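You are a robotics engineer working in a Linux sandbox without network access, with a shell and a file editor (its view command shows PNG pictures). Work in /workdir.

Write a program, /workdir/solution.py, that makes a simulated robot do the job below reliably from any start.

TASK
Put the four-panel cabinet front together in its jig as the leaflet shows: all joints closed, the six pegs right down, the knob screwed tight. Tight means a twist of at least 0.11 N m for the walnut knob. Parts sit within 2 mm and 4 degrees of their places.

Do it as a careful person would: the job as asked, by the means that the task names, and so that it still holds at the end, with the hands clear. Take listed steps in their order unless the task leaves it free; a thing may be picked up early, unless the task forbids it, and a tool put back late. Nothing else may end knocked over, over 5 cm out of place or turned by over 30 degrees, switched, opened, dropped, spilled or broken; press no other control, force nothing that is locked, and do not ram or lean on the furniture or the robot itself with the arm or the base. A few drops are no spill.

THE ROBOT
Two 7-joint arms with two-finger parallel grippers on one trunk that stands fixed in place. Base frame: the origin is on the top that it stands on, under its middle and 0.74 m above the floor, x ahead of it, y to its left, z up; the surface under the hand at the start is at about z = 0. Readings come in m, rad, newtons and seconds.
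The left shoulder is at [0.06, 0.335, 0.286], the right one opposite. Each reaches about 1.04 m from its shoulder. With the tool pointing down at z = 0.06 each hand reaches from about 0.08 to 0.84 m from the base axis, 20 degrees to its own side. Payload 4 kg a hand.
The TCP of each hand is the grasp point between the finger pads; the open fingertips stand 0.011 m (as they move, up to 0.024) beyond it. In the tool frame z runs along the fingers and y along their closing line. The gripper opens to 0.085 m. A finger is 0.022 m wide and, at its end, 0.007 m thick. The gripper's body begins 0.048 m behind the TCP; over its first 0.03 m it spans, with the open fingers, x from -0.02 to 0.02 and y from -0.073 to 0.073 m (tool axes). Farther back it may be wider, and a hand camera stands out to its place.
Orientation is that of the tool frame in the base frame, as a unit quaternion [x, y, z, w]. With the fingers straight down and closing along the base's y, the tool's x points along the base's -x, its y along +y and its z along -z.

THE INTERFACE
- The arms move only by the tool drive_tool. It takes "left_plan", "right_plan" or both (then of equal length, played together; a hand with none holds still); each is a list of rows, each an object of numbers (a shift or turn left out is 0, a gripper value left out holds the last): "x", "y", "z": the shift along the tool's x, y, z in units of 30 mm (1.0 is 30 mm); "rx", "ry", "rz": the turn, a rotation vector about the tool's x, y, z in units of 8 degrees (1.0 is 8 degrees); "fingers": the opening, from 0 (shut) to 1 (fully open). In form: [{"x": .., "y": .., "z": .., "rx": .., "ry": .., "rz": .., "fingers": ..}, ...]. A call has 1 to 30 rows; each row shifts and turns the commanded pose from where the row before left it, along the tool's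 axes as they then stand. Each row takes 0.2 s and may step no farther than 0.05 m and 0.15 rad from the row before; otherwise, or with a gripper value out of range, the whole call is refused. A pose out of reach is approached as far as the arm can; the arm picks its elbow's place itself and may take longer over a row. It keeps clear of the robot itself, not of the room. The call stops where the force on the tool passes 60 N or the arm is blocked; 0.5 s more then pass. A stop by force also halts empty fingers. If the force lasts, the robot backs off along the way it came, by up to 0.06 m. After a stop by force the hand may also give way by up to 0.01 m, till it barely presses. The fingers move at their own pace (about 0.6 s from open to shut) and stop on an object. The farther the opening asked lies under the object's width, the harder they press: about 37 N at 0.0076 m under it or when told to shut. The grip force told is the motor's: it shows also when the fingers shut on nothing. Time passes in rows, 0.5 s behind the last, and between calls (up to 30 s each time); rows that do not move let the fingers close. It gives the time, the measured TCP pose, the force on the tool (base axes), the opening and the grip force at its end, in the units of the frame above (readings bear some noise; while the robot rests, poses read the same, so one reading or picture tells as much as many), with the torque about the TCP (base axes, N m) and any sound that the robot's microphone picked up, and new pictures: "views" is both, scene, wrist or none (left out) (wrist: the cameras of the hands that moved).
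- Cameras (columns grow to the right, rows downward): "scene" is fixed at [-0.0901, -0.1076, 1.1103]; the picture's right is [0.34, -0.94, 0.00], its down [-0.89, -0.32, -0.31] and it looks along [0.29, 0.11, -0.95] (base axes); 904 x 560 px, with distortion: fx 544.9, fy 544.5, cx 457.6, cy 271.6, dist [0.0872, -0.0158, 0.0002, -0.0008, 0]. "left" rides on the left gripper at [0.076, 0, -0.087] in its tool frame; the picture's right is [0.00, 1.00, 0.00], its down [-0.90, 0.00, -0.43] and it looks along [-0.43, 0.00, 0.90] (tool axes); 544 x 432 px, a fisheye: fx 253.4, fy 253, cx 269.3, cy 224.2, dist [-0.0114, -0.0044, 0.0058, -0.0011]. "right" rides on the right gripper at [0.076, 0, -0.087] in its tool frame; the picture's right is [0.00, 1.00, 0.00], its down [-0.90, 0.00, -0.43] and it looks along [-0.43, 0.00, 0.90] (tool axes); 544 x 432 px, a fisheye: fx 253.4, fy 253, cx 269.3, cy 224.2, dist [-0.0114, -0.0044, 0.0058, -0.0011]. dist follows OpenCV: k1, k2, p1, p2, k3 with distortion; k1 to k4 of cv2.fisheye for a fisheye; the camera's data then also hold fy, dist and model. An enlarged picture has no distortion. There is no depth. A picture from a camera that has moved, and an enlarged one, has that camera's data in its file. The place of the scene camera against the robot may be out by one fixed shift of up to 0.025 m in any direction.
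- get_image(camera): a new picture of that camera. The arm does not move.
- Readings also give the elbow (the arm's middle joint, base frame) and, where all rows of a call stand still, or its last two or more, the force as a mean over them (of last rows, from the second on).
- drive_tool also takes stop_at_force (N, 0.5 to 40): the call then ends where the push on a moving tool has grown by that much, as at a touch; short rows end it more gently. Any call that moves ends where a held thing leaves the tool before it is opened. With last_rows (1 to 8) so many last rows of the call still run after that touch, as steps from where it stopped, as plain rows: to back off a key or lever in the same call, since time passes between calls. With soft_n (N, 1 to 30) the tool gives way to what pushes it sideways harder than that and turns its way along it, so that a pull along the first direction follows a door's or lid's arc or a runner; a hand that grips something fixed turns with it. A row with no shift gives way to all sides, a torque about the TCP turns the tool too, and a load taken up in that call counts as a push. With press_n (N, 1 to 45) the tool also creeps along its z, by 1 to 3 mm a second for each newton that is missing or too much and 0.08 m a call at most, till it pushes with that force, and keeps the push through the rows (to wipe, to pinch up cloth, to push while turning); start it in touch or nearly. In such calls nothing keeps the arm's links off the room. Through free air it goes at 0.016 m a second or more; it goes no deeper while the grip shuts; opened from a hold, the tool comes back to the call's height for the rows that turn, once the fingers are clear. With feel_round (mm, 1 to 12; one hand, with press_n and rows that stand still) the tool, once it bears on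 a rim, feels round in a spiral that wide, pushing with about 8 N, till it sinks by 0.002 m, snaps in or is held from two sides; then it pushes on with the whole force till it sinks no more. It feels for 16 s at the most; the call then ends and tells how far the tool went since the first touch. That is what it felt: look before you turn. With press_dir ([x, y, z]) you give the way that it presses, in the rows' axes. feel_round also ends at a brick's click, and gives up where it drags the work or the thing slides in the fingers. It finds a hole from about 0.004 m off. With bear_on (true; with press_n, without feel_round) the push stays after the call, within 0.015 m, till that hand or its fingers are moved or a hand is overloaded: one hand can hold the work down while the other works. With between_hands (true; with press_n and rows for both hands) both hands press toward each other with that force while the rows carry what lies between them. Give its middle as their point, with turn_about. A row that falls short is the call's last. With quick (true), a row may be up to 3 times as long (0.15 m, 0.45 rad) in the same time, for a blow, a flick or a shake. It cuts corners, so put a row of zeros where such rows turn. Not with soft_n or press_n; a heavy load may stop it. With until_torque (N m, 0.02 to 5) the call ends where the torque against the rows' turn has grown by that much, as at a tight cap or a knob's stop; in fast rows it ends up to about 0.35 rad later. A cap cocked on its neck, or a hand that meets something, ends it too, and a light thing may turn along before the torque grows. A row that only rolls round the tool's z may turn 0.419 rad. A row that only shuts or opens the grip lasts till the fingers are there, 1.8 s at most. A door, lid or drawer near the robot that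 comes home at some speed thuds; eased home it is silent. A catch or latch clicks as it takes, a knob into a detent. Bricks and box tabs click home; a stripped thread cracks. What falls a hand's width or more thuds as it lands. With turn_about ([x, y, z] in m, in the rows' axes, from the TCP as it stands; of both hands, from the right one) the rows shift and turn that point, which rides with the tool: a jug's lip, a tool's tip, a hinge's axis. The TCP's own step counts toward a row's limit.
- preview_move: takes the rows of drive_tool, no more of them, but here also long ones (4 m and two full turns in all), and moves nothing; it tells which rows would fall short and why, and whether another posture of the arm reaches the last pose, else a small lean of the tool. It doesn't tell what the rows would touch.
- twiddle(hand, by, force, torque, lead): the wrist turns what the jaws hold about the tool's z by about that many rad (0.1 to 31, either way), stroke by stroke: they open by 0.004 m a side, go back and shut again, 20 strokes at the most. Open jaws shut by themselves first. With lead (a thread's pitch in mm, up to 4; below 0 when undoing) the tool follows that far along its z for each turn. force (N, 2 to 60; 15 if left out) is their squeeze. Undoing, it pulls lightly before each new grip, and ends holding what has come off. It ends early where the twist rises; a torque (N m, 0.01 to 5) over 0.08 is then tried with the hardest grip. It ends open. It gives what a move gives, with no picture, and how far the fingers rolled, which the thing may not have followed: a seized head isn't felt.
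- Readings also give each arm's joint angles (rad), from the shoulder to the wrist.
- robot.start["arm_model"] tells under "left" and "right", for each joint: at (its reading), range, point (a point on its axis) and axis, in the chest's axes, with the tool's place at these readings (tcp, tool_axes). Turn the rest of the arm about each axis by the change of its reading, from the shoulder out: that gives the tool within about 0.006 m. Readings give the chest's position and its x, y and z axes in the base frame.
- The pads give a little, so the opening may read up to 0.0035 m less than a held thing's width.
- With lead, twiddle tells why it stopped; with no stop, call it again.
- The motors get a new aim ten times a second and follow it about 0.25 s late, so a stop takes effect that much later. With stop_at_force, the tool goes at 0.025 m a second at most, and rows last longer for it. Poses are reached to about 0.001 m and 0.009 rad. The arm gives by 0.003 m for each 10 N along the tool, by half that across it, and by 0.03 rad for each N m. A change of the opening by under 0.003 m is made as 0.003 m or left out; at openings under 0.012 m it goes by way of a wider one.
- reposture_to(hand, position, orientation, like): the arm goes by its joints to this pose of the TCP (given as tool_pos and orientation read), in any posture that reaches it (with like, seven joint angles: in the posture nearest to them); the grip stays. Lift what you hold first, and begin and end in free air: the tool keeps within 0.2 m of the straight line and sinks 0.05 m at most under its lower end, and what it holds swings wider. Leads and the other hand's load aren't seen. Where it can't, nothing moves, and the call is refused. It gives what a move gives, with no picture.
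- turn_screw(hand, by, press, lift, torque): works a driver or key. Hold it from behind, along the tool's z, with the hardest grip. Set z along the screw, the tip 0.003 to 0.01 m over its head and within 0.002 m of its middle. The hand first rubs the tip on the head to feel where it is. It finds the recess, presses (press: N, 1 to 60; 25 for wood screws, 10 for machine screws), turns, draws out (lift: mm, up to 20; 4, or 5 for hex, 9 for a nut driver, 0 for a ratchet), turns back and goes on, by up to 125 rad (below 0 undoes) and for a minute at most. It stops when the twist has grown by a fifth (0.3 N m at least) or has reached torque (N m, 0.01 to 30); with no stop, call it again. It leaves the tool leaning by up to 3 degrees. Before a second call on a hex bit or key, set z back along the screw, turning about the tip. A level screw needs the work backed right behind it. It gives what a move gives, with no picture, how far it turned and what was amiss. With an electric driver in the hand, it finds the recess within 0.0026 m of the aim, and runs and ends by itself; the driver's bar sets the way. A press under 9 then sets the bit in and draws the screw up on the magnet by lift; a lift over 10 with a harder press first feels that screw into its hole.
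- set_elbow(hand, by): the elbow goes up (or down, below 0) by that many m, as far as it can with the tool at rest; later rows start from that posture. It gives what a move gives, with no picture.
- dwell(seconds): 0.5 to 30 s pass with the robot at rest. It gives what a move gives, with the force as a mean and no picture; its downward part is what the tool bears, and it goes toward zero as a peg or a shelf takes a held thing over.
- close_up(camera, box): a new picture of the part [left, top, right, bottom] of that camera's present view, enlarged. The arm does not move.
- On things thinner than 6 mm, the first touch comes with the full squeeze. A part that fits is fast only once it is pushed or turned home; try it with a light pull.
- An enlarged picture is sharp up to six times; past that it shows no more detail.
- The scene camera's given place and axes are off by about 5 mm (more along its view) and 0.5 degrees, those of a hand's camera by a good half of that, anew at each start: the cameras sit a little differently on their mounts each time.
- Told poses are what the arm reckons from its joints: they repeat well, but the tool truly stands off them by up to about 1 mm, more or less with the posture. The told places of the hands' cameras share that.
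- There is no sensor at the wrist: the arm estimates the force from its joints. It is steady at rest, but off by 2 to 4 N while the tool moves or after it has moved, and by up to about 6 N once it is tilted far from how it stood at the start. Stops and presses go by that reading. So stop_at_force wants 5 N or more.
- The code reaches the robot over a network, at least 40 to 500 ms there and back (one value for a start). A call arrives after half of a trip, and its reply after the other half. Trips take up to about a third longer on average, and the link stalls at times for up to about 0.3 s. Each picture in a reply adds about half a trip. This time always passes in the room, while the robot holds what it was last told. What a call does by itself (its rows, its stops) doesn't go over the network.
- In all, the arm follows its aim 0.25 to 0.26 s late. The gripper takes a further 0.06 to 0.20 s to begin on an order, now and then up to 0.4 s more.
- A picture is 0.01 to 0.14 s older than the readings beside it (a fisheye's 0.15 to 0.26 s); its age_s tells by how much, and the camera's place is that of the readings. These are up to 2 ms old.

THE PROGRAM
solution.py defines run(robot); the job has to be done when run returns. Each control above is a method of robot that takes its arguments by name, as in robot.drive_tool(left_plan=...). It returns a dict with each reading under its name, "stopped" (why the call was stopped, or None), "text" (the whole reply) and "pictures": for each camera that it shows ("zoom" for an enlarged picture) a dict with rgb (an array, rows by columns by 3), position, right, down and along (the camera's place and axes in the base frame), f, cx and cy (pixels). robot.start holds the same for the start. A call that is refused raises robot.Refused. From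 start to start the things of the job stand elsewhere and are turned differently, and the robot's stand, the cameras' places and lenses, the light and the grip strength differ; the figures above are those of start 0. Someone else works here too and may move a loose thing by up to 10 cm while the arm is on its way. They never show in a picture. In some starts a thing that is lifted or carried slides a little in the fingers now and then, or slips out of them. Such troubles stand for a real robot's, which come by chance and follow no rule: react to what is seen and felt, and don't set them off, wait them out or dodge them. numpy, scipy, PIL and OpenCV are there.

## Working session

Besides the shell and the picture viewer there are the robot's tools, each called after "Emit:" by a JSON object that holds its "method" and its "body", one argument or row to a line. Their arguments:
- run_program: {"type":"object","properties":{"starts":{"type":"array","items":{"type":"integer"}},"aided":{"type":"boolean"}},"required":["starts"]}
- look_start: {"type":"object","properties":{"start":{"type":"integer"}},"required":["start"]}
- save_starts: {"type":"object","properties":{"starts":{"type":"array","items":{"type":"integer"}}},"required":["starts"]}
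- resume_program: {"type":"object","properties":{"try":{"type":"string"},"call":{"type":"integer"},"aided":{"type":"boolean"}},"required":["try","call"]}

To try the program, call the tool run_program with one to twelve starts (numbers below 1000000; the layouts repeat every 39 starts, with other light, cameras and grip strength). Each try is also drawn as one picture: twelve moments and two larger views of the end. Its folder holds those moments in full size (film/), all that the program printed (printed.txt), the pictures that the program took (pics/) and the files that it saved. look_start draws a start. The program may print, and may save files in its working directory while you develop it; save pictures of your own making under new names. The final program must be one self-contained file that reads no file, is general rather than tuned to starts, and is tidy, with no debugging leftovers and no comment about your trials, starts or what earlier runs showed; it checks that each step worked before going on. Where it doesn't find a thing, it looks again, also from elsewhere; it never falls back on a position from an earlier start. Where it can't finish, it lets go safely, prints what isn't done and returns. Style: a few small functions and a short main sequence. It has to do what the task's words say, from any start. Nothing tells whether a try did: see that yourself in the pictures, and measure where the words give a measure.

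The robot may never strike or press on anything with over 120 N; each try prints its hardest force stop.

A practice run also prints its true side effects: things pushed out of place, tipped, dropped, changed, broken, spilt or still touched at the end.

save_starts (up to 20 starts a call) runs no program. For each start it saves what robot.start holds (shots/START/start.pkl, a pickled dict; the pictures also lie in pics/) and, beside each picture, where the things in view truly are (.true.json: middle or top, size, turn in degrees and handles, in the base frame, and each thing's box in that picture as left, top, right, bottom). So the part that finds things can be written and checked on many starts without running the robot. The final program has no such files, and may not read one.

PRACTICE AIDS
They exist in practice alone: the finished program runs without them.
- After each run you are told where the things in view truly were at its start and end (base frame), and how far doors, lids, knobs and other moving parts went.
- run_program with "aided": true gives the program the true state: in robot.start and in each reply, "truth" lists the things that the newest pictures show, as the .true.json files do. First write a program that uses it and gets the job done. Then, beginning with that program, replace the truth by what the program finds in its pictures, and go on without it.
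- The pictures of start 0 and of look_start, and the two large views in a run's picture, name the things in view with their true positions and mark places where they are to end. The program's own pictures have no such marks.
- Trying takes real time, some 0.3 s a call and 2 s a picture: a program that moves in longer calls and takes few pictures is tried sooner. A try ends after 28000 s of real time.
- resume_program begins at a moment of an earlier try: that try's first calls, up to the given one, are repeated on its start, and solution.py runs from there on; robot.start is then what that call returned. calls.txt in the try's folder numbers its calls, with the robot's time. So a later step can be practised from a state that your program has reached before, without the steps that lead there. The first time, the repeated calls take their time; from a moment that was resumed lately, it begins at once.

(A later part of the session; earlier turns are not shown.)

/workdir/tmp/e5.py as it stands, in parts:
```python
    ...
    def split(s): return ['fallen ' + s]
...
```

Emit:
{"method": "run_program", "body": {
  "starts": [1000,1001,1002,1003,1004,1005,1006,1007,1008,1009,1010,1011]
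}}

```text
start 1000: the program ran to its end; ended at 1050 s after 453 calls; force stops 0; side effects: none; picture: runs/034_start1000/film.png
truly, at the start (base frame, m): plain stile middle [0.373, 0.212, 0.01], turned 0.0 degrees; knob stile middle [0.373, 0.277, 0.014], turned 0.0 degrees; end rail middle [0.179, 0.247, 0.01], turned -7.0 degrees; double-grooved rail middle [0.589, 0.384, 0.01], turned 56.0 degrees; end rail middle [0.368, 0.424, 0.01], turned 21.0 degrees; muntin bar middle [0.405, -0.326, 0.01], turned 89.0 degrees; raised panel middle [0.339, -0.222, 0.01], turned -93.0 degrees; raised panel middle [0.152, -0.184, 0.01], turned -109.0 degrees; muntin bar middle [0.552, -0.263, 0.01], turned 74.0 degrees; raised panel middle [0.345, -0.363, 0.01], turned -92.0 degrees; raised panel middle [0.249, -0.368, 0.01], turned -87.0 degrees; draw peg middle [0.474, -0.189, 0.029], turned -90.0 degrees; draw peg middle [0.474, -0.224, 0.029], turned -90.0 degrees; draw peg middle [0.474, -0.259, 0.029], turned -90.0 degrees; draw peg middle [0.473, -0.294, 0.029], turned -90.0 degrees; draw peg middle [0.473, -0.329, 0.029], turned -90.0 degrees
truly, at the end (base frame, m): plain stile middle [0.422, 0.002, 0.022], turned -90.0 degrees; knob stile middle [0.285, 0.001, 0.026], turned 90.0 degrees; end rail middle [0.353, -0.112, 0.022], turned 90.0 degrees; double-grooved rail middle [0.353, 0.002, 0.022], turned 90.0 degrees; end rail middle [0.354, 0.115, 0.022], turned -90.0 degrees; muntin bar middle [0.353, 0.058, 0.022], turned -90.0 degrees; raised panel middle [0.384, 0.059, 0.022], turned -90.0 degrees; raised panel middle [0.321, 0.058, 0.022], turned -90.0 degrees; muntin bar middle [0.353, -0.055, 0.022], turned 90.0 degrees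; raised panel middle [0.385, -0.055, 0.022], turned 90.0 degrees; raised panel middle [0.321, -0.055, 0.022], turned -90.0 degrees; draw peg middle [0.417, -0.112, 0.035], turned -102.0 degrees; draw peg middle [0.416, 0.002, 0.035], turned -56.0 degrees; draw peg middle [0.416, 0.116, 0.035], turned -34.0 degrees; draw peg middle [0.291, 0.115, 0.035], turned -34.0 degrees; draw peg middle [0.29, 0.001, 0.035], turned -33.0 degrees
the middle rail or something else was in the way of the fingers; trying again
The cabinet front is together.

start 1001: the program ran to its end; ended at 1206 s after 541 calls; force stops 0; side effects: none; picture: runs/034_start1001/film.png
truly, at the start (base frame, m): plain stile middle [0.119, 0.175, 0.01], turned 11.0 degrees; knob stile middle [0.319, 0.286, 0.014], turned -2.0 degrees; end rail middle [0.175, 0.417, 0.01], turned -83.0 degrees; double-grooved rail middle [0.53, 0.424, 0.01], turned -56.0 degrees; end rail middle [0.259, 0.353, 0.01], turned 97.0 degrees; muntin bar middle [0.599, -0.355, 0.01], turned 54.0 degrees; raised panel middle [0.371, -0.234, 0.01], turned -90.0 degrees; raised panel middle [0.121, -0.106, 0.01], turned -124.0 degrees; muntin bar middle [0.266, -0.421, 0.01], turned -53.0 degrees; raised panel middle [0.368, -0.36, 0.01], turned -89.0 degrees; raised panel middle [0.191, -0.263, 0.01], turned -122.0 degrees; draw peg middle [0.456, -0.199, 0.029], turned -86.0 degrees; draw peg middle [0.458, -0.234, 0.029], turned -86.0 degrees; draw peg middle [0.46, -0.269, 0.029], turned -86.0 degrees; draw peg middle [0.462, -0.304, 0.029], turned -86.0 degrees; draw peg middle [0.465, -0.339, 0.029], turned -86.0 degrees
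truly, at the end (base frame, m): plain stile middle [0.422, 0.002, 0.022], turned -90.0 degrees; knob stile middle [0.285, 0.002, 0.026], turned 90.0 degrees; end rail middle [0.353, -0.112, 0.022], turned 90.0 degrees; double-grooved rail middle [0.353, 0.002, 0.022], turned -90.0 degrees; end rail middle [0.354, 0.116, 0.022], turned -90.0 degrees; muntin bar middle [0.353, -0.055, 0.022], turned 90.0 degrees; raised panel middle [0.385, 0.059, 0.022], turned -90.0 degrees; raised panel middle [0.321, 0.058, 0.022], turned -90.0 degrees; muntin bar middle [0.353, 0.058, 0.022], turned 90.0 degrees; raised panel middle [0.384, -0.055, 0.022], turned 90.0 degrees; raised panel middle [0.321, -0.056, 0.022], turned -90.0 degrees; draw peg middle [0.417, -0.112, 0.035], turned -56.0 degrees; draw peg middle [0.417, 0.002, 0.035], turned -56.0 degrees; draw peg middle [0.416, 0.116, 0.035], turned -33.0 degrees; draw peg middle [0.29, 0.116, 0.035], turned -35.0 degrees; draw peg middle [0.29, 0.001, 0.035], turned -33.0 degrees
the plain stile slipped out of the fingers; trying again
the knob stile slipped out of the fingers; trying again
the knob stile slipped out of the fingers; trying again
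the knob stile slipped out of the fingers; trying again
the peg slipped out of the fingers; trying again
The cabinet front is together.

start 1002: the program ran to its end; ended at 1163 s after 460 calls; force stops 0; side effects: none; picture: runs/034_start1002/film.png
truly, at the start (base frame, m): plain stile middle [0.365, 0.203, 0.01], turned -3.0 degrees; knob stile middle [0.525, 0.289, 0.014], turned 176.0 degrees; end rail middle [0.117, 0.235, 0.01], turned 77.0 degrees; double-grooved rail middle [0.376, 0.349, 0.01], turned 89.0 degrees; end rail middle [0.421, 0.446, 0.01], turned 122.0 degrees; muntin bar middle [0.454, -0.48, 0.01], turned 103.0 degrees; raised panel middle [0.343, -0.232, 0.01], turned -98.0 degrees; raised panel middle [0.24, -0.23, 0.01], turned -89.0 degrees; muntin bar middle [0.593, -0.363, 0.01], turned 95.0 degrees; raised panel middle [0.329, -0.359, 0.01], turned -81.0 degrees; raised panel middle [0.213, -0.39, 0.01], turned -127.0 degrees; draw peg middle [0.438, -0.202, 0.029], turned -94.0 degrees; draw peg middle [0.435, -0.237, 0.029], turned -94.0 degrees; draw peg middle [0.433, -0.272, 0.029], turned -94.0 degrees; draw peg middle [0.43, -0.307, 0.029], turned -94.0 degrees; draw peg middle [0.428, -0.342, 0.029], turned -94.0 degrees
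truly, at the end (base frame, m): plain stile middle [0.422, 0.002, 0.022], turned -90.0 degrees; knob stile middle [0.285, 0.002, 0.026], turned 90.0 degrees; end rail middle [0.353, -0.112, 0.022], turned 90.0 degrees; double-grooved rail middle [0.354, 0.002, 0.022], turned 90.0 degrees; end rail middle [0.354, 0.116, 0.022], turned -90.0 degrees; muntin bar middle [0.353, 0.059, 0.022], turned -90.0 degrees; raised panel middle [0.385, 0.059, 0.022], turned -91.0 degrees; raised panel middle [0.322, 0.059, 0.022], turned -90.0 degrees; muntin bar middle [0.353, -0.055, 0.022], turned -90.0 degrees; raised panel middle [0.384, -0.055, 0.022], turned 90.0 degrees; raised panel middle [0.321, -0.055, 0.022], turned -90.0 degrees; draw peg middle [0.416, -0.112, 0.035], turned -101.0 degrees; draw peg middle [0.416, 0.002, 0.035], turned -102.0 degrees; draw peg middle [0.417, 0.116, 0.035], turned -35.0 degrees; draw peg middle [0.291, 0.116, 0.035], turned -34.0 degrees; draw peg middle [0.291, 0.002, 0.035], turned -32.0 degrees
the panel was not between the fingers; trying again
The cabinet front is together.

start 1003: the program ran to its end; ended at 1250 s after 476 calls; force stops 0; side effects: none; picture: runs/034_start1003/film.png
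truly, at the start (base frame, m): plain stile middle [0.176, 0.184, 0.01], turned -158.0 degrees; knob stile middle [0.409, 0.286, 0.014], turned -2.0 degrees; end rail middle [0.524, 0.473, 0.01], turned -139.0 degrees; double-grooved rail middle [0.384, 0.349, 0.01], turned -86.0 degrees; end rail middle [0.178, 0.393, 0.01], turned -178.0 degrees; muntin bar middle [0.591, -0.312, 0.01], turned 71.0 degrees; raised panel middle [0.354, -0.248, 0.01], turned -67.0 degrees; raised panel middle [0.155, -0.164, 0.01], turned -68.0 degrees; muntin bar middle [0.307, -0.512, 0.01], turned -88.0 degrees; raised panel middle [0.36, -0.366, 0.01], turned -88.0 degrees; raised panel middle [0.217, -0.362, 0.01], turned -83.0 degrees; draw peg middle [0.461, -0.199, 0.029], turned -83.0 degrees; draw peg middle [0.465, -0.233, 0.029], turned -83.0 degrees; draw peg middle [0.469, -0.268, 0.029], turned -83.0 degrees; draw peg middle [0.473, -0.303, 0.029], turned -83.0 degrees; draw peg middle [0.477, -0.338, 0.029], turned -83.0 degrees
truly, at the end (base frame, m): plain stile middle [0.422, 0.002, 0.022], turned -90.0 degrees; knob stile middle [0.285, 0.001, 0.026], turned 90.0 degrees; end rail middle [0.354, 0.116, 0.022], turned -90.0 degrees; double-grooved rail middle [0.353, 0.002, 0.022], turned -90.0 degrees; end rail middle [0.353, -0.112, 0.022], turned 90.0 degrees; muntin bar middle [0.353, -0.055, 0.022], turned -90.0 degrees; raised panel middle [0.384, -0.055, 0.022], turned 90.0 degrees; raised panel middle [0.321, 0.058, 0.022], turned -90.0 degrees; muntin bar middle [0.353, 0.059, 0.022], turned -90.0 degrees; raised panel middle [0.385, 0.059, 0.022], turned 90.0 degrees; raised panel middle [0.321, -0.056, 0.022], turned -90.0 degrees; draw peg middle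 [0.416, -0.112, 0.035], turned -56.0 degrees; draw peg middle [0.416, 0.002, 0.035], turned -58.0 degrees; draw peg middle [0.417, 0.116, 0.035], turned 4.0 degrees; draw peg middle [0.291, 0.116, 0.035], turned -34.0 degrees; draw peg middle [0.291, 0.001, 0.035], turned -10.0 degrees
the middle rail was not between the fingers; trying again
the panel slipped out of the fingers; trying again
the panel slipped out of the fingers; trying again
The cabinet front is together.

start 1004: the program ran to its end; ended at 1104 s after 478 calls; force stops 0; side effects: none; picture: runs/034_start1004/film.png
truly, at the start (base frame, m): plain stile middle [0.317, 0.296, 0.01], turned 2.0 degrees; knob stile middle [0.354, 0.371, 0.014], turned 4.0 degrees; end rail middle [0.37, 0.587, 0.01], turned -90.0 degrees; double-grooved rail middle [0.519, 0.496, 0.01], turned -167.0 degrees; end rail middle [0.261, 0.49, 0.01], turned 90.0 degrees; muntin bar middle [0.462, -0.381, 0.01], turned -38.0 degrees; raised panel middle [0.396, -0.143, 0.01], turned -106.0 degrees; raised panel middle [0.177, -0.124, 0.01], turned -83.0 degrees; muntin bar middle [0.156, -0.239, 0.01], turned 58.0 degrees; raised panel middle [0.289, -0.148, 0.01], turned -108.0 degrees; raised panel middle [0.262, -0.283, 0.01], turned -92.0 degrees; draw peg middle [0.506, -0.103, 0.029], turned -74.0 degrees; draw peg middle [0.515, -0.136, 0.029], turned -74.0 degrees; draw peg middle [0.525, -0.17, 0.029], turned -74.0 degrees; draw peg middle [0.535, -0.203, 0.029], turned -74.0 degrees; draw peg middle [0.544, -0.237, 0.029], turned -74.0 degrees
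truly, at the end (base frame, m): plain stile middle [0.422, 0.102, 0.022], turned -90.0 degrees; knob stile middle [0.285, 0.103, 0.026], turned 90.0 degrees; end rail middle [0.353, 0.217, 0.022], turned -90.0 degrees; double-grooved rail middle [0.353, 0.103, 0.022], turned 90.0 degrees; end rail middle [0.354, -0.011, 0.022], turned 90.0 degrees; muntin bar middle [0.354, 0.159, 0.022], turned 90.0 degrees; raised panel middle [0.321, 0.159, 0.022], turned -90.0 degrees; raised panel middle [0.385, 0.16, 0.022], turned -90.0 degrees; muntin bar middle [0.354, 0.045, 0.022], turned -90.0 degrees; raised panel middle [0.385, 0.045, 0.022], turned -90.0 degrees; raised panel middle [0.322, 0.045, 0.022], turned 89.0 degrees; draw peg middle [0.417, -0.011, 0.035], turned -57.0 degrees; draw peg middle [0.417, 0.103, 0.035], turned -62.0 degrees; draw peg middle [0.417, 0.217, 0.035], turned -75.0 degrees; draw peg middle [0.291, 0.217, 0.035], turned -33.0 degrees; draw peg middle [0.291, 0.103, 0.035], turned -56.0 degrees
the middle rail was not between the fingers; trying again
the panel slipped out of the fingers; trying again
The cabinet front is together.

start 1005: the program ran to its end; ended at 1192 s after 506 calls; force stops 0; side effects: none; picture: runs/034_start1005/film.png
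truly, at the start (base frame, m): plain stile middle [0.415, 0.198, 0.01], turned 1.0 degrees; knob stile middle [0.35, 0.273, 0.014], turned 2.0 degrees; end rail middle [0.27, 0.348, 0.01], turned 76.0 degrees; double-grooved rail middle [0.652, 0.344, 0.01], turned -158.0 degrees; end rail middle [0.269, 0.503, 0.01], turned 151.0 degrees; muntin bar middle [0.214, -0.479, 0.01], turned 160.0 degrees; raised panel middle [0.345, -0.238, 0.01], turned -101.0 degrees; raised panel middle [0.256, -0.237, 0.01], turned -95.0 degrees; muntin bar middle [0.138, -0.101, 0.01], turned -24.0 degrees; raised panel middle [0.335, -0.372, 0.01], turned -91.0 degrees; raised panel middle [0.162, -0.37, 0.01], turned -97.0 degrees; draw peg middle [0.461, -0.242, 0.029], turned -101.0 degrees; draw peg middle [0.455, -0.276, 0.029], turned -101.0 degrees; draw peg middle [0.448, -0.31, 0.029], turned -101.0 degrees; draw peg middle [0.441, -0.345, 0.029], turned -101.0 degrees; draw peg middle [0.434, -0.379, 0.029], turned -101.0 degrees
truly, at the end (base frame, m): plain stile middle [0.422, 0.002, 0.022], turned -90.0 degrees; knob stile middle [0.285, 0.002, 0.026], turned 90.0 degrees; end rail middle [0.353, -0.112, 0.022], turned 90.0 degrees; double-grooved rail middle [0.354, 0.002, 0.022], turned -90.0 degrees; end rail middle [0.354, 0.116, 0.022], turned -90.0 degrees; muntin bar middle [0.353, 0.059, 0.022], turned -90.0 degrees; raised panel middle [0.384, 0.059, 0.022], turned -90.0 degrees; raised panel middle [0.321, 0.059, 0.022], turned -90.0 degrees; muntin bar middle [0.353, -0.055, 0.022], turned -90.0 degrees; raised panel middle [0.384, -0.055, 0.022], turned 90.0 degrees; raised panel middle [0.321, -0.054, 0.022], turned -90.0 degrees; draw peg middle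 [0.416, -0.112, 0.035], turned -101.0 degrees; draw peg middle [0.416, 0.002, 0.035], turned -83.0 degrees; draw peg middle [0.416, 0.116, 0.035], turned -34.0 degrees; draw peg middle [0.291, 0.116, 0.035], turned -34.0 degrees; draw peg middle [0.29, 0.002, 0.035], turned -2.0 degrees
the panel slipped out of the fingers; trying again
the panel slipped out of the fingers; trying again
the panel had to be drawn clear; trying again
The cabinet front is together.

start 1006: the program ran to its end; ended at 1155 s after 492 calls; force stops 0; side effects: none; picture: runs/034_start1006/film.png
truly, at the start (base frame, m): plain stile middle [0.373, 0.314, 0.01], turned 4.0 degrees; knob stile middle [0.169, 0.421, 0.014], turned 176.0 degrees; end rail middle [0.168, 0.178, 0.01], turned 15.0 degrees; double-grooved rail middle [0.487, 0.438, 0.01], turned 41.0 degrees; end rail middle [0.244, 0.548, 0.01], turned -148.0 degrees; muntin bar middle [0.568, -0.274, 0.01], turned 58.0 degrees; raised panel middle [0.355, -0.13, 0.01], turned -89.0 degrees; raised panel middle [0.15, -0.119, 0.01], turned -118.0 degrees; muntin bar middle [0.416, -0.403, 0.01], turned 9.0 degrees; raised panel middle [0.376, -0.262, 0.01], turned -80.0 degrees; raised panel middle [0.271, -0.259, 0.01], turned -71.0 degrees; draw peg middle [0.449, -0.104, 0.029], turned -81.0 degrees; draw peg middle [0.454, -0.139, 0.029], turned -81.0 degrees; draw peg middle [0.46, -0.174, 0.029], turned -81.0 degrees; draw peg middle [0.465, -0.208, 0.029], turned -81.0 degrees; draw peg middle [0.47, -0.243, 0.029], turned -81.0 degrees
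truly, at the end (base frame, m): plain stile middle [0.422, 0.102, 0.022], turned -90.0 degrees; knob stile middle [0.285, 0.103, 0.026], turned 90.0 degrees; end rail middle [0.353, -0.012, 0.022], turned 90.0 degrees; double-grooved rail middle [0.353, 0.102, 0.022], turned 90.0 degrees; end rail middle [0.354, 0.216, 0.022], turned -90.0 degrees; muntin bar middle [0.353, 0.046, 0.022], turned 90.0 degrees; raised panel middle [0.384, 0.046, 0.022], turned -90.0 degrees; raised panel middle [0.384, 0.159, 0.022], turned -90.0 degrees; muntin bar middle [0.353, 0.159, 0.022], turned 90.0 degrees; raised panel middle [0.321, 0.159, 0.022], turned -90.0 degrees; raised panel middle [0.321, 0.046, 0.022], turned 90.0 degrees; draw peg middle [0.416, -0.012, 0.035], turned -57.0 degrees; draw peg middle [0.416, 0.101, 0.035], turned -57.0 degrees; draw peg middle [0.417, 0.216, 0.035], turned -56.0 degrees; draw peg middle [0.291, 0.217, 0.035], turned -34.0 degrees; draw peg middle [0.29, 0.103, 0.035], turned -33.0 degrees
the knob was not between the fingers; trying again
The cabinet front is together.

start 1007: the program ran to its end; ended at 1059 s after 454 calls; force stops 0; side effects: none; picture: runs/034_start1007/film.png
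truly, at the start (base frame, m): plain stile middle [0.373, 0.162, 0.01], turned 0.0 degrees; knob stile middle [0.244, 0.391, 0.014], turned -53.0 degrees; end rail middle [0.171, 0.179, 0.01], turned 6.0 degrees; double-grooved rail middle [0.578, 0.268, 0.01], turned -8.0 degrees; end rail middle [0.429, 0.392, 0.01], turned 124.0 degrees; muntin bar middle [0.593, -0.406, 0.01], turned 89.0 degrees; raised panel middle [0.323, -0.288, 0.01], turned -90.0 degrees; raised panel middle [0.179, -0.175, 0.01], turned -88.0 degrees; muntin bar middle [0.16, -0.452, 0.01], turned 11.0 degrees; raised panel middle [0.376, -0.402, 0.01], turned -81.0 degrees; raised panel middle [0.179, -0.317, 0.01], turned -68.0 degrees; draw peg middle [0.46, -0.264, 0.029], turned -90.0 degrees; draw peg middle [0.46, -0.299, 0.029], turned -90.0 degrees; draw peg middle [0.46, -0.334, 0.029], turned -90.0 degrees; draw peg middle [0.46, -0.369, 0.029], turned -90.0 degrees; draw peg middle [0.46, -0.404, 0.029], turned -90.0 degrees
truly, at the end (base frame, m): plain stile middle [0.422, -0.048, 0.022], turned -90.0 degrees; knob stile middle [0.285, -0.047, 0.026], turned 90.0 degrees; end rail middle [0.353, -0.162, 0.022], turned 90.0 degrees; double-grooved rail middle [0.353, -0.048, 0.022], turned -90.0 degrees; end rail middle [0.354, 0.066, 0.022], turned -90.0 degrees; muntin bar middle [0.353, 0.009, 0.022], turned -90.0 degrees; raised panel middle [0.384, -0.105, 0.022], turned -90.0 degrees; raised panel middle [0.321, 0.009, 0.022], turned -90.0 degrees; muntin bar middle [0.353, -0.105, 0.022], turned 90.0 degrees; raised panel middle [0.384, 0.009, 0.022], turned 90.0 degrees; raised panel middle [0.321, -0.105, 0.022], turned 90.0 degrees; draw peg middle [0.416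, -0.162, 0.035], turned -57.0 degrees; draw peg middle [0.416, -0.048, 0.035], turned -56.0 degrees; draw peg middle [0.416, 0.066, 0.035], turned -34.0 degrees; draw peg middle [0.291, 0.066, 0.035], turned -34.0 degrees; draw peg middle [0.29, -0.048, 0.035], turned -33.0 degrees
the panel had to be drawn clear; trying again
The cabinet front is together.

start 1008: the program ran to its end; ended at 1042 s after 462 calls; force stops 0; side effects: none; picture: runs/034_start1008/film.png
truly, at the start (base frame, m): plain stile middle [0.385, 0.193, 0.01], turned -11.0 degrees; knob stile middle [0.446, 0.273, 0.014], turned -177.0 degrees; end rail middle [0.211, 0.476, 0.01], turned -147.0 degrees; double-grooved rail middle [0.469, 0.397, 0.01], turned -94.0 degrees; end rail middle [0.339, 0.461, 0.01], turned -9.0 degrees; muntin bar middle [0.22, -0.503, 0.01], turned -18.0 degrees; raised panel middle [0.347, -0.228, 0.01], turned -96.0 degrees; raised panel middle [0.147, -0.215, 0.01], turned -68.0 degrees; muntin bar middle [0.453, -0.517, 0.01], turned -132.0 degrees; raised panel middle [0.373, -0.37, 0.01], turned -89.0 degrees; raised panel middle [0.261, -0.327, 0.01], turned -73.0 degrees; draw peg middle [0.454, -0.236, 0.029], turned -88.0 degrees; draw peg middle [0.455, -0.271, 0.029], turned -88.0 degrees; draw peg middle [0.457, -0.306, 0.029], turned -88.0 degrees; draw peg middle [0.458, -0.341, 0.029], turned -88.0 degrees; draw peg middle [0.459, -0.376, 0.029], turned -88.0 degrees
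truly, at the end (base frame, m): plain stile middle [0.422, 0.002, 0.022], turned -90.0 degrees; knob stile middle [0.285, 0.002, 0.026], turned 90.0 degrees; end rail middle [0.353, -0.112, 0.022], turned 90.0 degrees; double-grooved rail middle [0.353, 0.002, 0.022], turned -90.0 degrees; end rail middle [0.354, 0.116, 0.022], turned -90.0 degrees; muntin bar middle [0.353, -0.055, 0.022], turned 90.0 degrees; raised panel middle [0.385, 0.059, 0.022], turned -90.0 degrees; raised panel middle [0.321, -0.055, 0.022], turned -90.0 degrees; muntin bar middle [0.353, 0.059, 0.022], turned -90.0 degrees; raised panel middle [0.384, -0.055, 0.022], turned 90.0 degrees; raised panel middle [0.322, 0.059, 0.022], turned -90.0 degrees; draw peg middle [0.417, -0.112, 0.035], turned -56.0 degrees; draw peg middle [0.417, 0.002, 0.035], turned -56.0 degrees; draw peg middle [0.417, 0.116, 0.035], turned -37.0 degrees; draw peg middle [0.291, 0.116, 0.035], turned -34.0 degrees; draw peg middle [0.29, 0.002, 0.035], turned -33.0 degrees
the middle rail or something else was in the way of the fingers; trying again
The cabinet front is together.

start 1009: the program ran to its end; ended at 1099 s after 493 calls; force stops 0; side effects: none; picture: runs/034_start1009/film.png
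truly, at the start (base frame, m): plain stile middle [0.228, 0.206, 0.01], turned 13.0 degrees; knob stile middle [0.493, 0.017, 0.014], turned 84.0 degrees; end rail middle [0.297, 0.334, 0.01], turned -66.0 degrees; double-grooved rail middle [0.424, 0.382, 0.01], turned -7.0 degrees; end rail middle [0.492, 0.229, 0.01], turned -92.0 degrees; muntin bar middle [0.175, 0.017, 0.01], turned -37.0 degrees; raised panel middle [0.377, -0.277, 0.01], turned -86.0 degrees; raised panel middle [0.275, -0.286, 0.01], turned -73.0 degrees; muntin bar middle [0.088, -0.174, 0.01], turned -84.0 degrees; raised panel middle [0.349, -0.413, 0.01], turned -67.0 degrees; raised panel middle [0.223, -0.422, 0.01], turned -107.0 degrees; draw peg middle [0.5, -0.274, 0.029], turned -101.0 degrees; draw peg middle [0.493, -0.308, 0.029], turned -101.0 degrees; draw peg middle [0.487, -0.342, 0.029], turned -101.0 degrees; draw peg middle [0.481, -0.377, 0.029], turned -101.0 degrees; draw peg middle [0.474, -0.411, 0.029], turned -101.0 degrees
truly, at the end (base frame, m): plain stile middle [0.422, -0.048, 0.022], turned -90.0 degrees; knob stile middle [0.285, -0.048, 0.026], turned 90.0 degrees; end rail middle [0.353, -0.162, 0.022], turned 90.0 degrees; double-grooved rail middle [0.353, -0.048, 0.022], turned -90.0 degrees; end rail middle [0.354, 0.066, 0.022], turned -90.0 degrees; muntin bar middle [0.353, 0.008, 0.022], turned -90.0 degrees; raised panel middle [0.385, -0.105, 0.022], turned -90.0 degrees; raised panel middle [0.322, 0.008, 0.022], turned -90.0 degrees; muntin bar middle [0.353, -0.105, 0.022], turned -90.0 degrees; raised panel middle [0.385, 0.008, 0.022], turned 90.0 degrees; raised panel middle [0.321, -0.106, 0.022], turned -90.0 degrees; draw peg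 middle [0.416, -0.162, 0.035], turned -102.0 degrees; draw peg middle [0.416, -0.048, 0.035], turned -57.0 degrees; draw peg middle [0.417, 0.066, 0.035], turned -72.0 degrees; draw peg middle [0.291, 0.066, 0.035], turned -33.0 degrees; draw peg middle [0.29, -0.048, 0.035], turned -30.0 degrees
the plain stile slipped out of the fingers; trying again
the end rail slipped out of the fingers; trying again
the panel slipped out of the fingers; trying again
The cabinet front is together.

start 1010: the program ran to its end; ended at 1104 s after 460 calls; force stops 0; side effects: none; picture: runs/034_start1010/film.png
truly, at the start (base frame, m): plain stile middle [0.158, 0.228, 0.01], turned -171.0 degrees; knob stile middle [0.271, 0.527, 0.014], turned -15.0 degrees; end rail middle [0.288, 0.424, 0.01], turned -84.0 degrees; double-grooved rail middle [0.414, 0.308, 0.01], turned 74.0 degrees; end rail middle [0.245, 0.309, 0.01], turned 94.0 degrees; muntin bar middle [0.449, -0.248, 0.01], turned -65.0 degrees; raised panel middle [0.328, -0.178, 0.01], turned -85.0 degrees; raised panel middle [0.171, -0.169, 0.01], turned -113.0 degrees; muntin bar middle [0.465, -0.414, 0.01], turned 42.0 degrees; raised panel middle [0.329, -0.297, 0.01], turned -95.0 degrees; raised panel middle [0.178, -0.303, 0.01], turned -93.0 degrees; draw peg middle [0.525, -0.154, 0.029], turned -89.0 degrees; draw peg middle [0.526, -0.189, 0.029], turned -89.0 degrees; draw peg middle [0.526, -0.224, 0.029], turned -89.0 degrees; draw peg middle [0.527, -0.259, 0.029], turned -89.0 degrees; draw peg middle [0.528, -0.294, 0.029], turned -89.0 degrees
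truly, at the end (base frame, m): plain stile middle [0.422, 0.052, 0.022], turned -90.0 degrees; knob stile middle [0.285, 0.051, 0.026], turned 90.0 degrees; end rail middle [0.354, 0.166, 0.022], turned -90.0 degrees; double-grooved rail middle [0.354, 0.052, 0.022], turned 90.0 degrees; end rail middle [0.354, -0.063, 0.022], turned 90.0 degrees; muntin bar middle [0.353, -0.005, 0.022], turned 90.0 degrees; raised panel middle [0.384, -0.005, 0.022], turned -90.0 degrees; raised panel middle [0.384, 0.109, 0.022], turned -90.0 degrees; muntin bar middle [0.353, 0.109, 0.022], turned 90.0 degrees; raised panel middle [0.321, 0.109, 0.022], turned -90.0 degrees; raised panel middle [0.321, -0.005, 0.022], turned -90.0 degrees; draw peg middle [0.417, -0.062, 0.035], turned -125.0 degrees; draw peg middle [0.416, 0.051, 0.035], turned -34.0 degrees; draw peg middle [0.416, 0.166, 0.035], turned -34.0 degrees; draw peg middle [0.291, 0.166, 0.035], turned -34.0 degrees; draw peg middle [0.291, 0.052, 0.035], turned -32.0 degrees
The cabinet front is together.

start 1011: the program ran to its end; ended at 1216 s after 461 calls; force stops 0; side effects: none; picture: runs/034_start1011/film.png
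truly, at the start (base frame, m): plain stile middle [0.151, 0.227, 0.01], turned -1.0 degrees; knob stile middle [0.506, 0.097, 0.014], turned -85.0 degrees; end rail middle [0.198, 0.455, 0.01], turned 80.0 degrees; double-grooved rail middle [0.519, 0.421, 0.01], turned -175.0 degrees; end rail middle [0.381, 0.259, 0.01], turned 117.0 degrees; muntin bar middle [0.215, -0.441, 0.01], turned 172.0 degrees; raised panel middle [0.348, -0.253, 0.01], turned -95.0 degrees; raised panel middle [0.166, -0.168, 0.01], turned -64.0 degrees; muntin bar middle [0.454, -0.434, 0.01], turned -124.0 degrees; raised panel middle [0.354, -0.366, 0.01], turned -92.0 degrees; raised panel middle [0.152, -0.359, 0.01], turned -94.0 degrees; draw peg middle [0.505, -0.131, 0.029], turned -111.0 degrees; draw peg middle [0.492, -0.163, 0.029], turned -111.0 degrees; draw peg middle [0.479, -0.196, 0.029], turned -111.0 degrees; draw peg middle [0.466, -0.229, 0.029], turned -111.0 degrees; draw peg middle [0.454, -0.261, 0.029], turned -111.0 degrees
truly, at the end (base frame, m): plain stile middle [0.422, 0.002, 0.022], turned -90.0 degrees; knob stile middle [0.285, 0.002, 0.026], turned 90.0 degrees; end rail middle [0.353, -0.112, 0.022], turned 90.0 degrees; double-grooved rail middle [0.353, 0.002, 0.022], turned 90.0 degrees; end rail middle [0.354, 0.116, 0.022], turned -90.0 degrees; muntin bar middle [0.353, -0.055, 0.022], turned -90.0 degrees; raised panel middle [0.385, 0.059, 0.022], turned -91.0 degrees; raised panel middle [0.321, 0.059, 0.022], turned -90.0 degrees; muntin bar middle [0.353, 0.059, 0.022], turned -91.0 degrees; raised panel middle [0.384, -0.055, 0.022], turned 90.0 degrees; raised panel middle [0.321, -0.054, 0.022], turned -90.0 degrees; draw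 peg middle [0.416, -0.112, 0.035], turned -121.0 degrees; draw peg middle [0.416, 0.002, 0.035], turned -91.0 degrees; draw peg middle [0.416, 0.115, 0.035], turned -56.0 degrees; draw peg middle [0.291, 0.116, 0.035], turned -57.0 degrees; draw peg middle [0.29, 0.002, 0.035], turned -56.0 degrees
the muntin or something else was in the way of the fingers; trying again
the panel had to be drawn clear; trying again
The cabinet front is together.
```

View /workdir/runs/034_start1001/film.png

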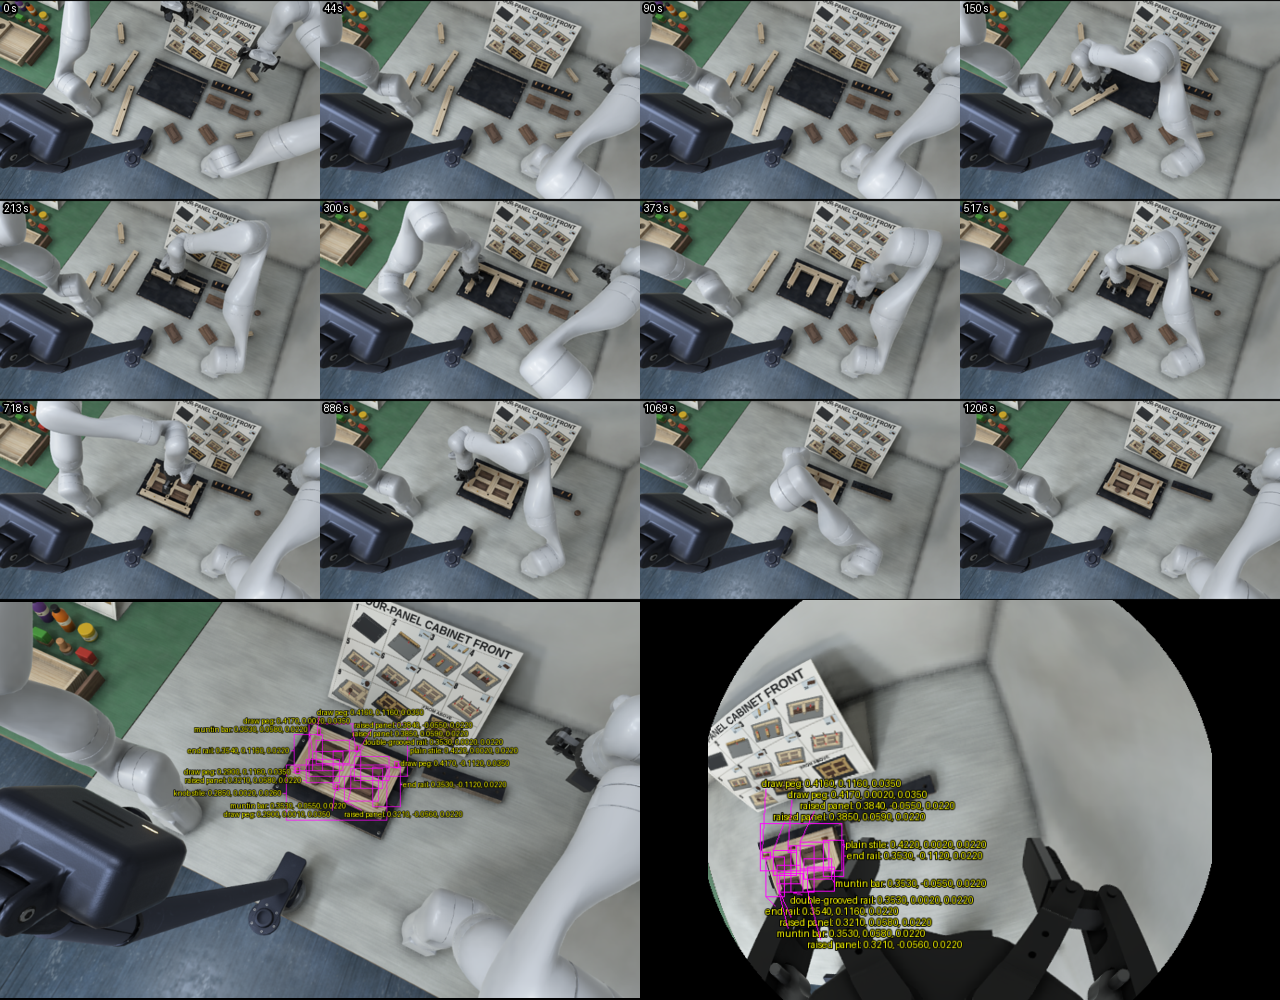

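```bash
cd /workdir && cp solution.py tmp/solution_034.py && ls runs/034_start1001 runs/034_start1001/film && tail -30 runs/034_start1001/calls.txt | cut -c1-260; ls runs/034_start1001/pics | tail -5
```

```text
runs/034_start1001:
calls.txt
film
film.png
pics
printed.txt
solution.py

runs/034_start1001/film:
00_0s.png
01_44s.png
02_90s.png
03_150s.png
04_213s.png
05_300s.png
06_373s.png
07_517s.png
08_718s.png
09_886s.png
10_1069s.png
11_1206s.png
512 979.1 s drive_tool
513 980.9 s drive_tool
514 984.3 s drive_tool
515 986.2 s drive_tool
516 988.8 s drive_tool
517 988.9 s close_up
518 990.5 s drive_tool
519 992.3 s drive_tool
520 993.5 s drive_tool
521 995.8 s drive_tool
522 999.8 s drive_tool
523 999.9 s close_up
524 1001.8 s drive_tool
525 1005.7 s drive_tool
526 1068.7 s twiddle
527 1140.6 s twiddle
528 1179.5 s twiddle
529 1181.4 s drive_tool
530 1185.2 s drive_tool
531 1186.7 s drive_tool
532 1188.5 s drive_tool
533 1192.2 s drive_tool
534 1194.0 s drive_tool
535 1195.5 s drive_tool
536 1196.5 s drive_tool
537 1198.3 s drive_tool
538 1200.6 s drive_tool
539 1202.9 s drive_tool
540 1203.0 s close_up
541 1206.4 s drive_tool
569_zoom.png
575_zoom.json
575_zoom.png
595_zoom.json
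595_zoom.png
```

```bash
cd /workdir && cat > tmp/ends.py <<'E'
import sys,glob,cv2,numpy as np
run=sys.argv[1]
tiles=[]
for d in sorted(glob.glob(f'runs/{run}_start*')):
    f=sorted(glob.glob(d+'/film/*.png'))[-1]
    im=cv2.imread(f)
    p=sorted(glob.glob(d+'/pics/*zoom.png'),key=lambda s:int(s.split('/')[-1].split('_')[0]))[-1]
    z=cv2.imread(p)
    h,w=im.shape[:2]
    g=cv2.cvtColor(im,cv2.COLOR_BGR2GRAY)
    c=im[int(h*.2):int(h*.7),int(w*.35):int(w*.8)]
    c=cv2.resize(c,(440,300),interpolation=cv2.INTER_CUBIC)
    s=min(440/z.shape[1],300/z.shape[0]); z=cv2.resize(z,None,fx=s,fy=s,interpolation=cv2.INTER_AREA)
    t=np.zeros((300,440,3),np.uint8); t[:z.shape[0],:z.shape[1]]=z
    cv2.putText(c,d[-4:],(5,20),0,.7,(0,255,255),2)
    tiles.append(np.hstack([c,t]))
while len(tiles)%2: tiles.append(tiles[0]*0)
cv2.imwrite(f'tmp/ends_{run}.jpg',np.vstack([np.hstack(tiles[i:i+2]) for i in range(0,len(tiles),2)]),[1,90])
E
python3 tmp/ends.py 034
```

```text
(no output)
```

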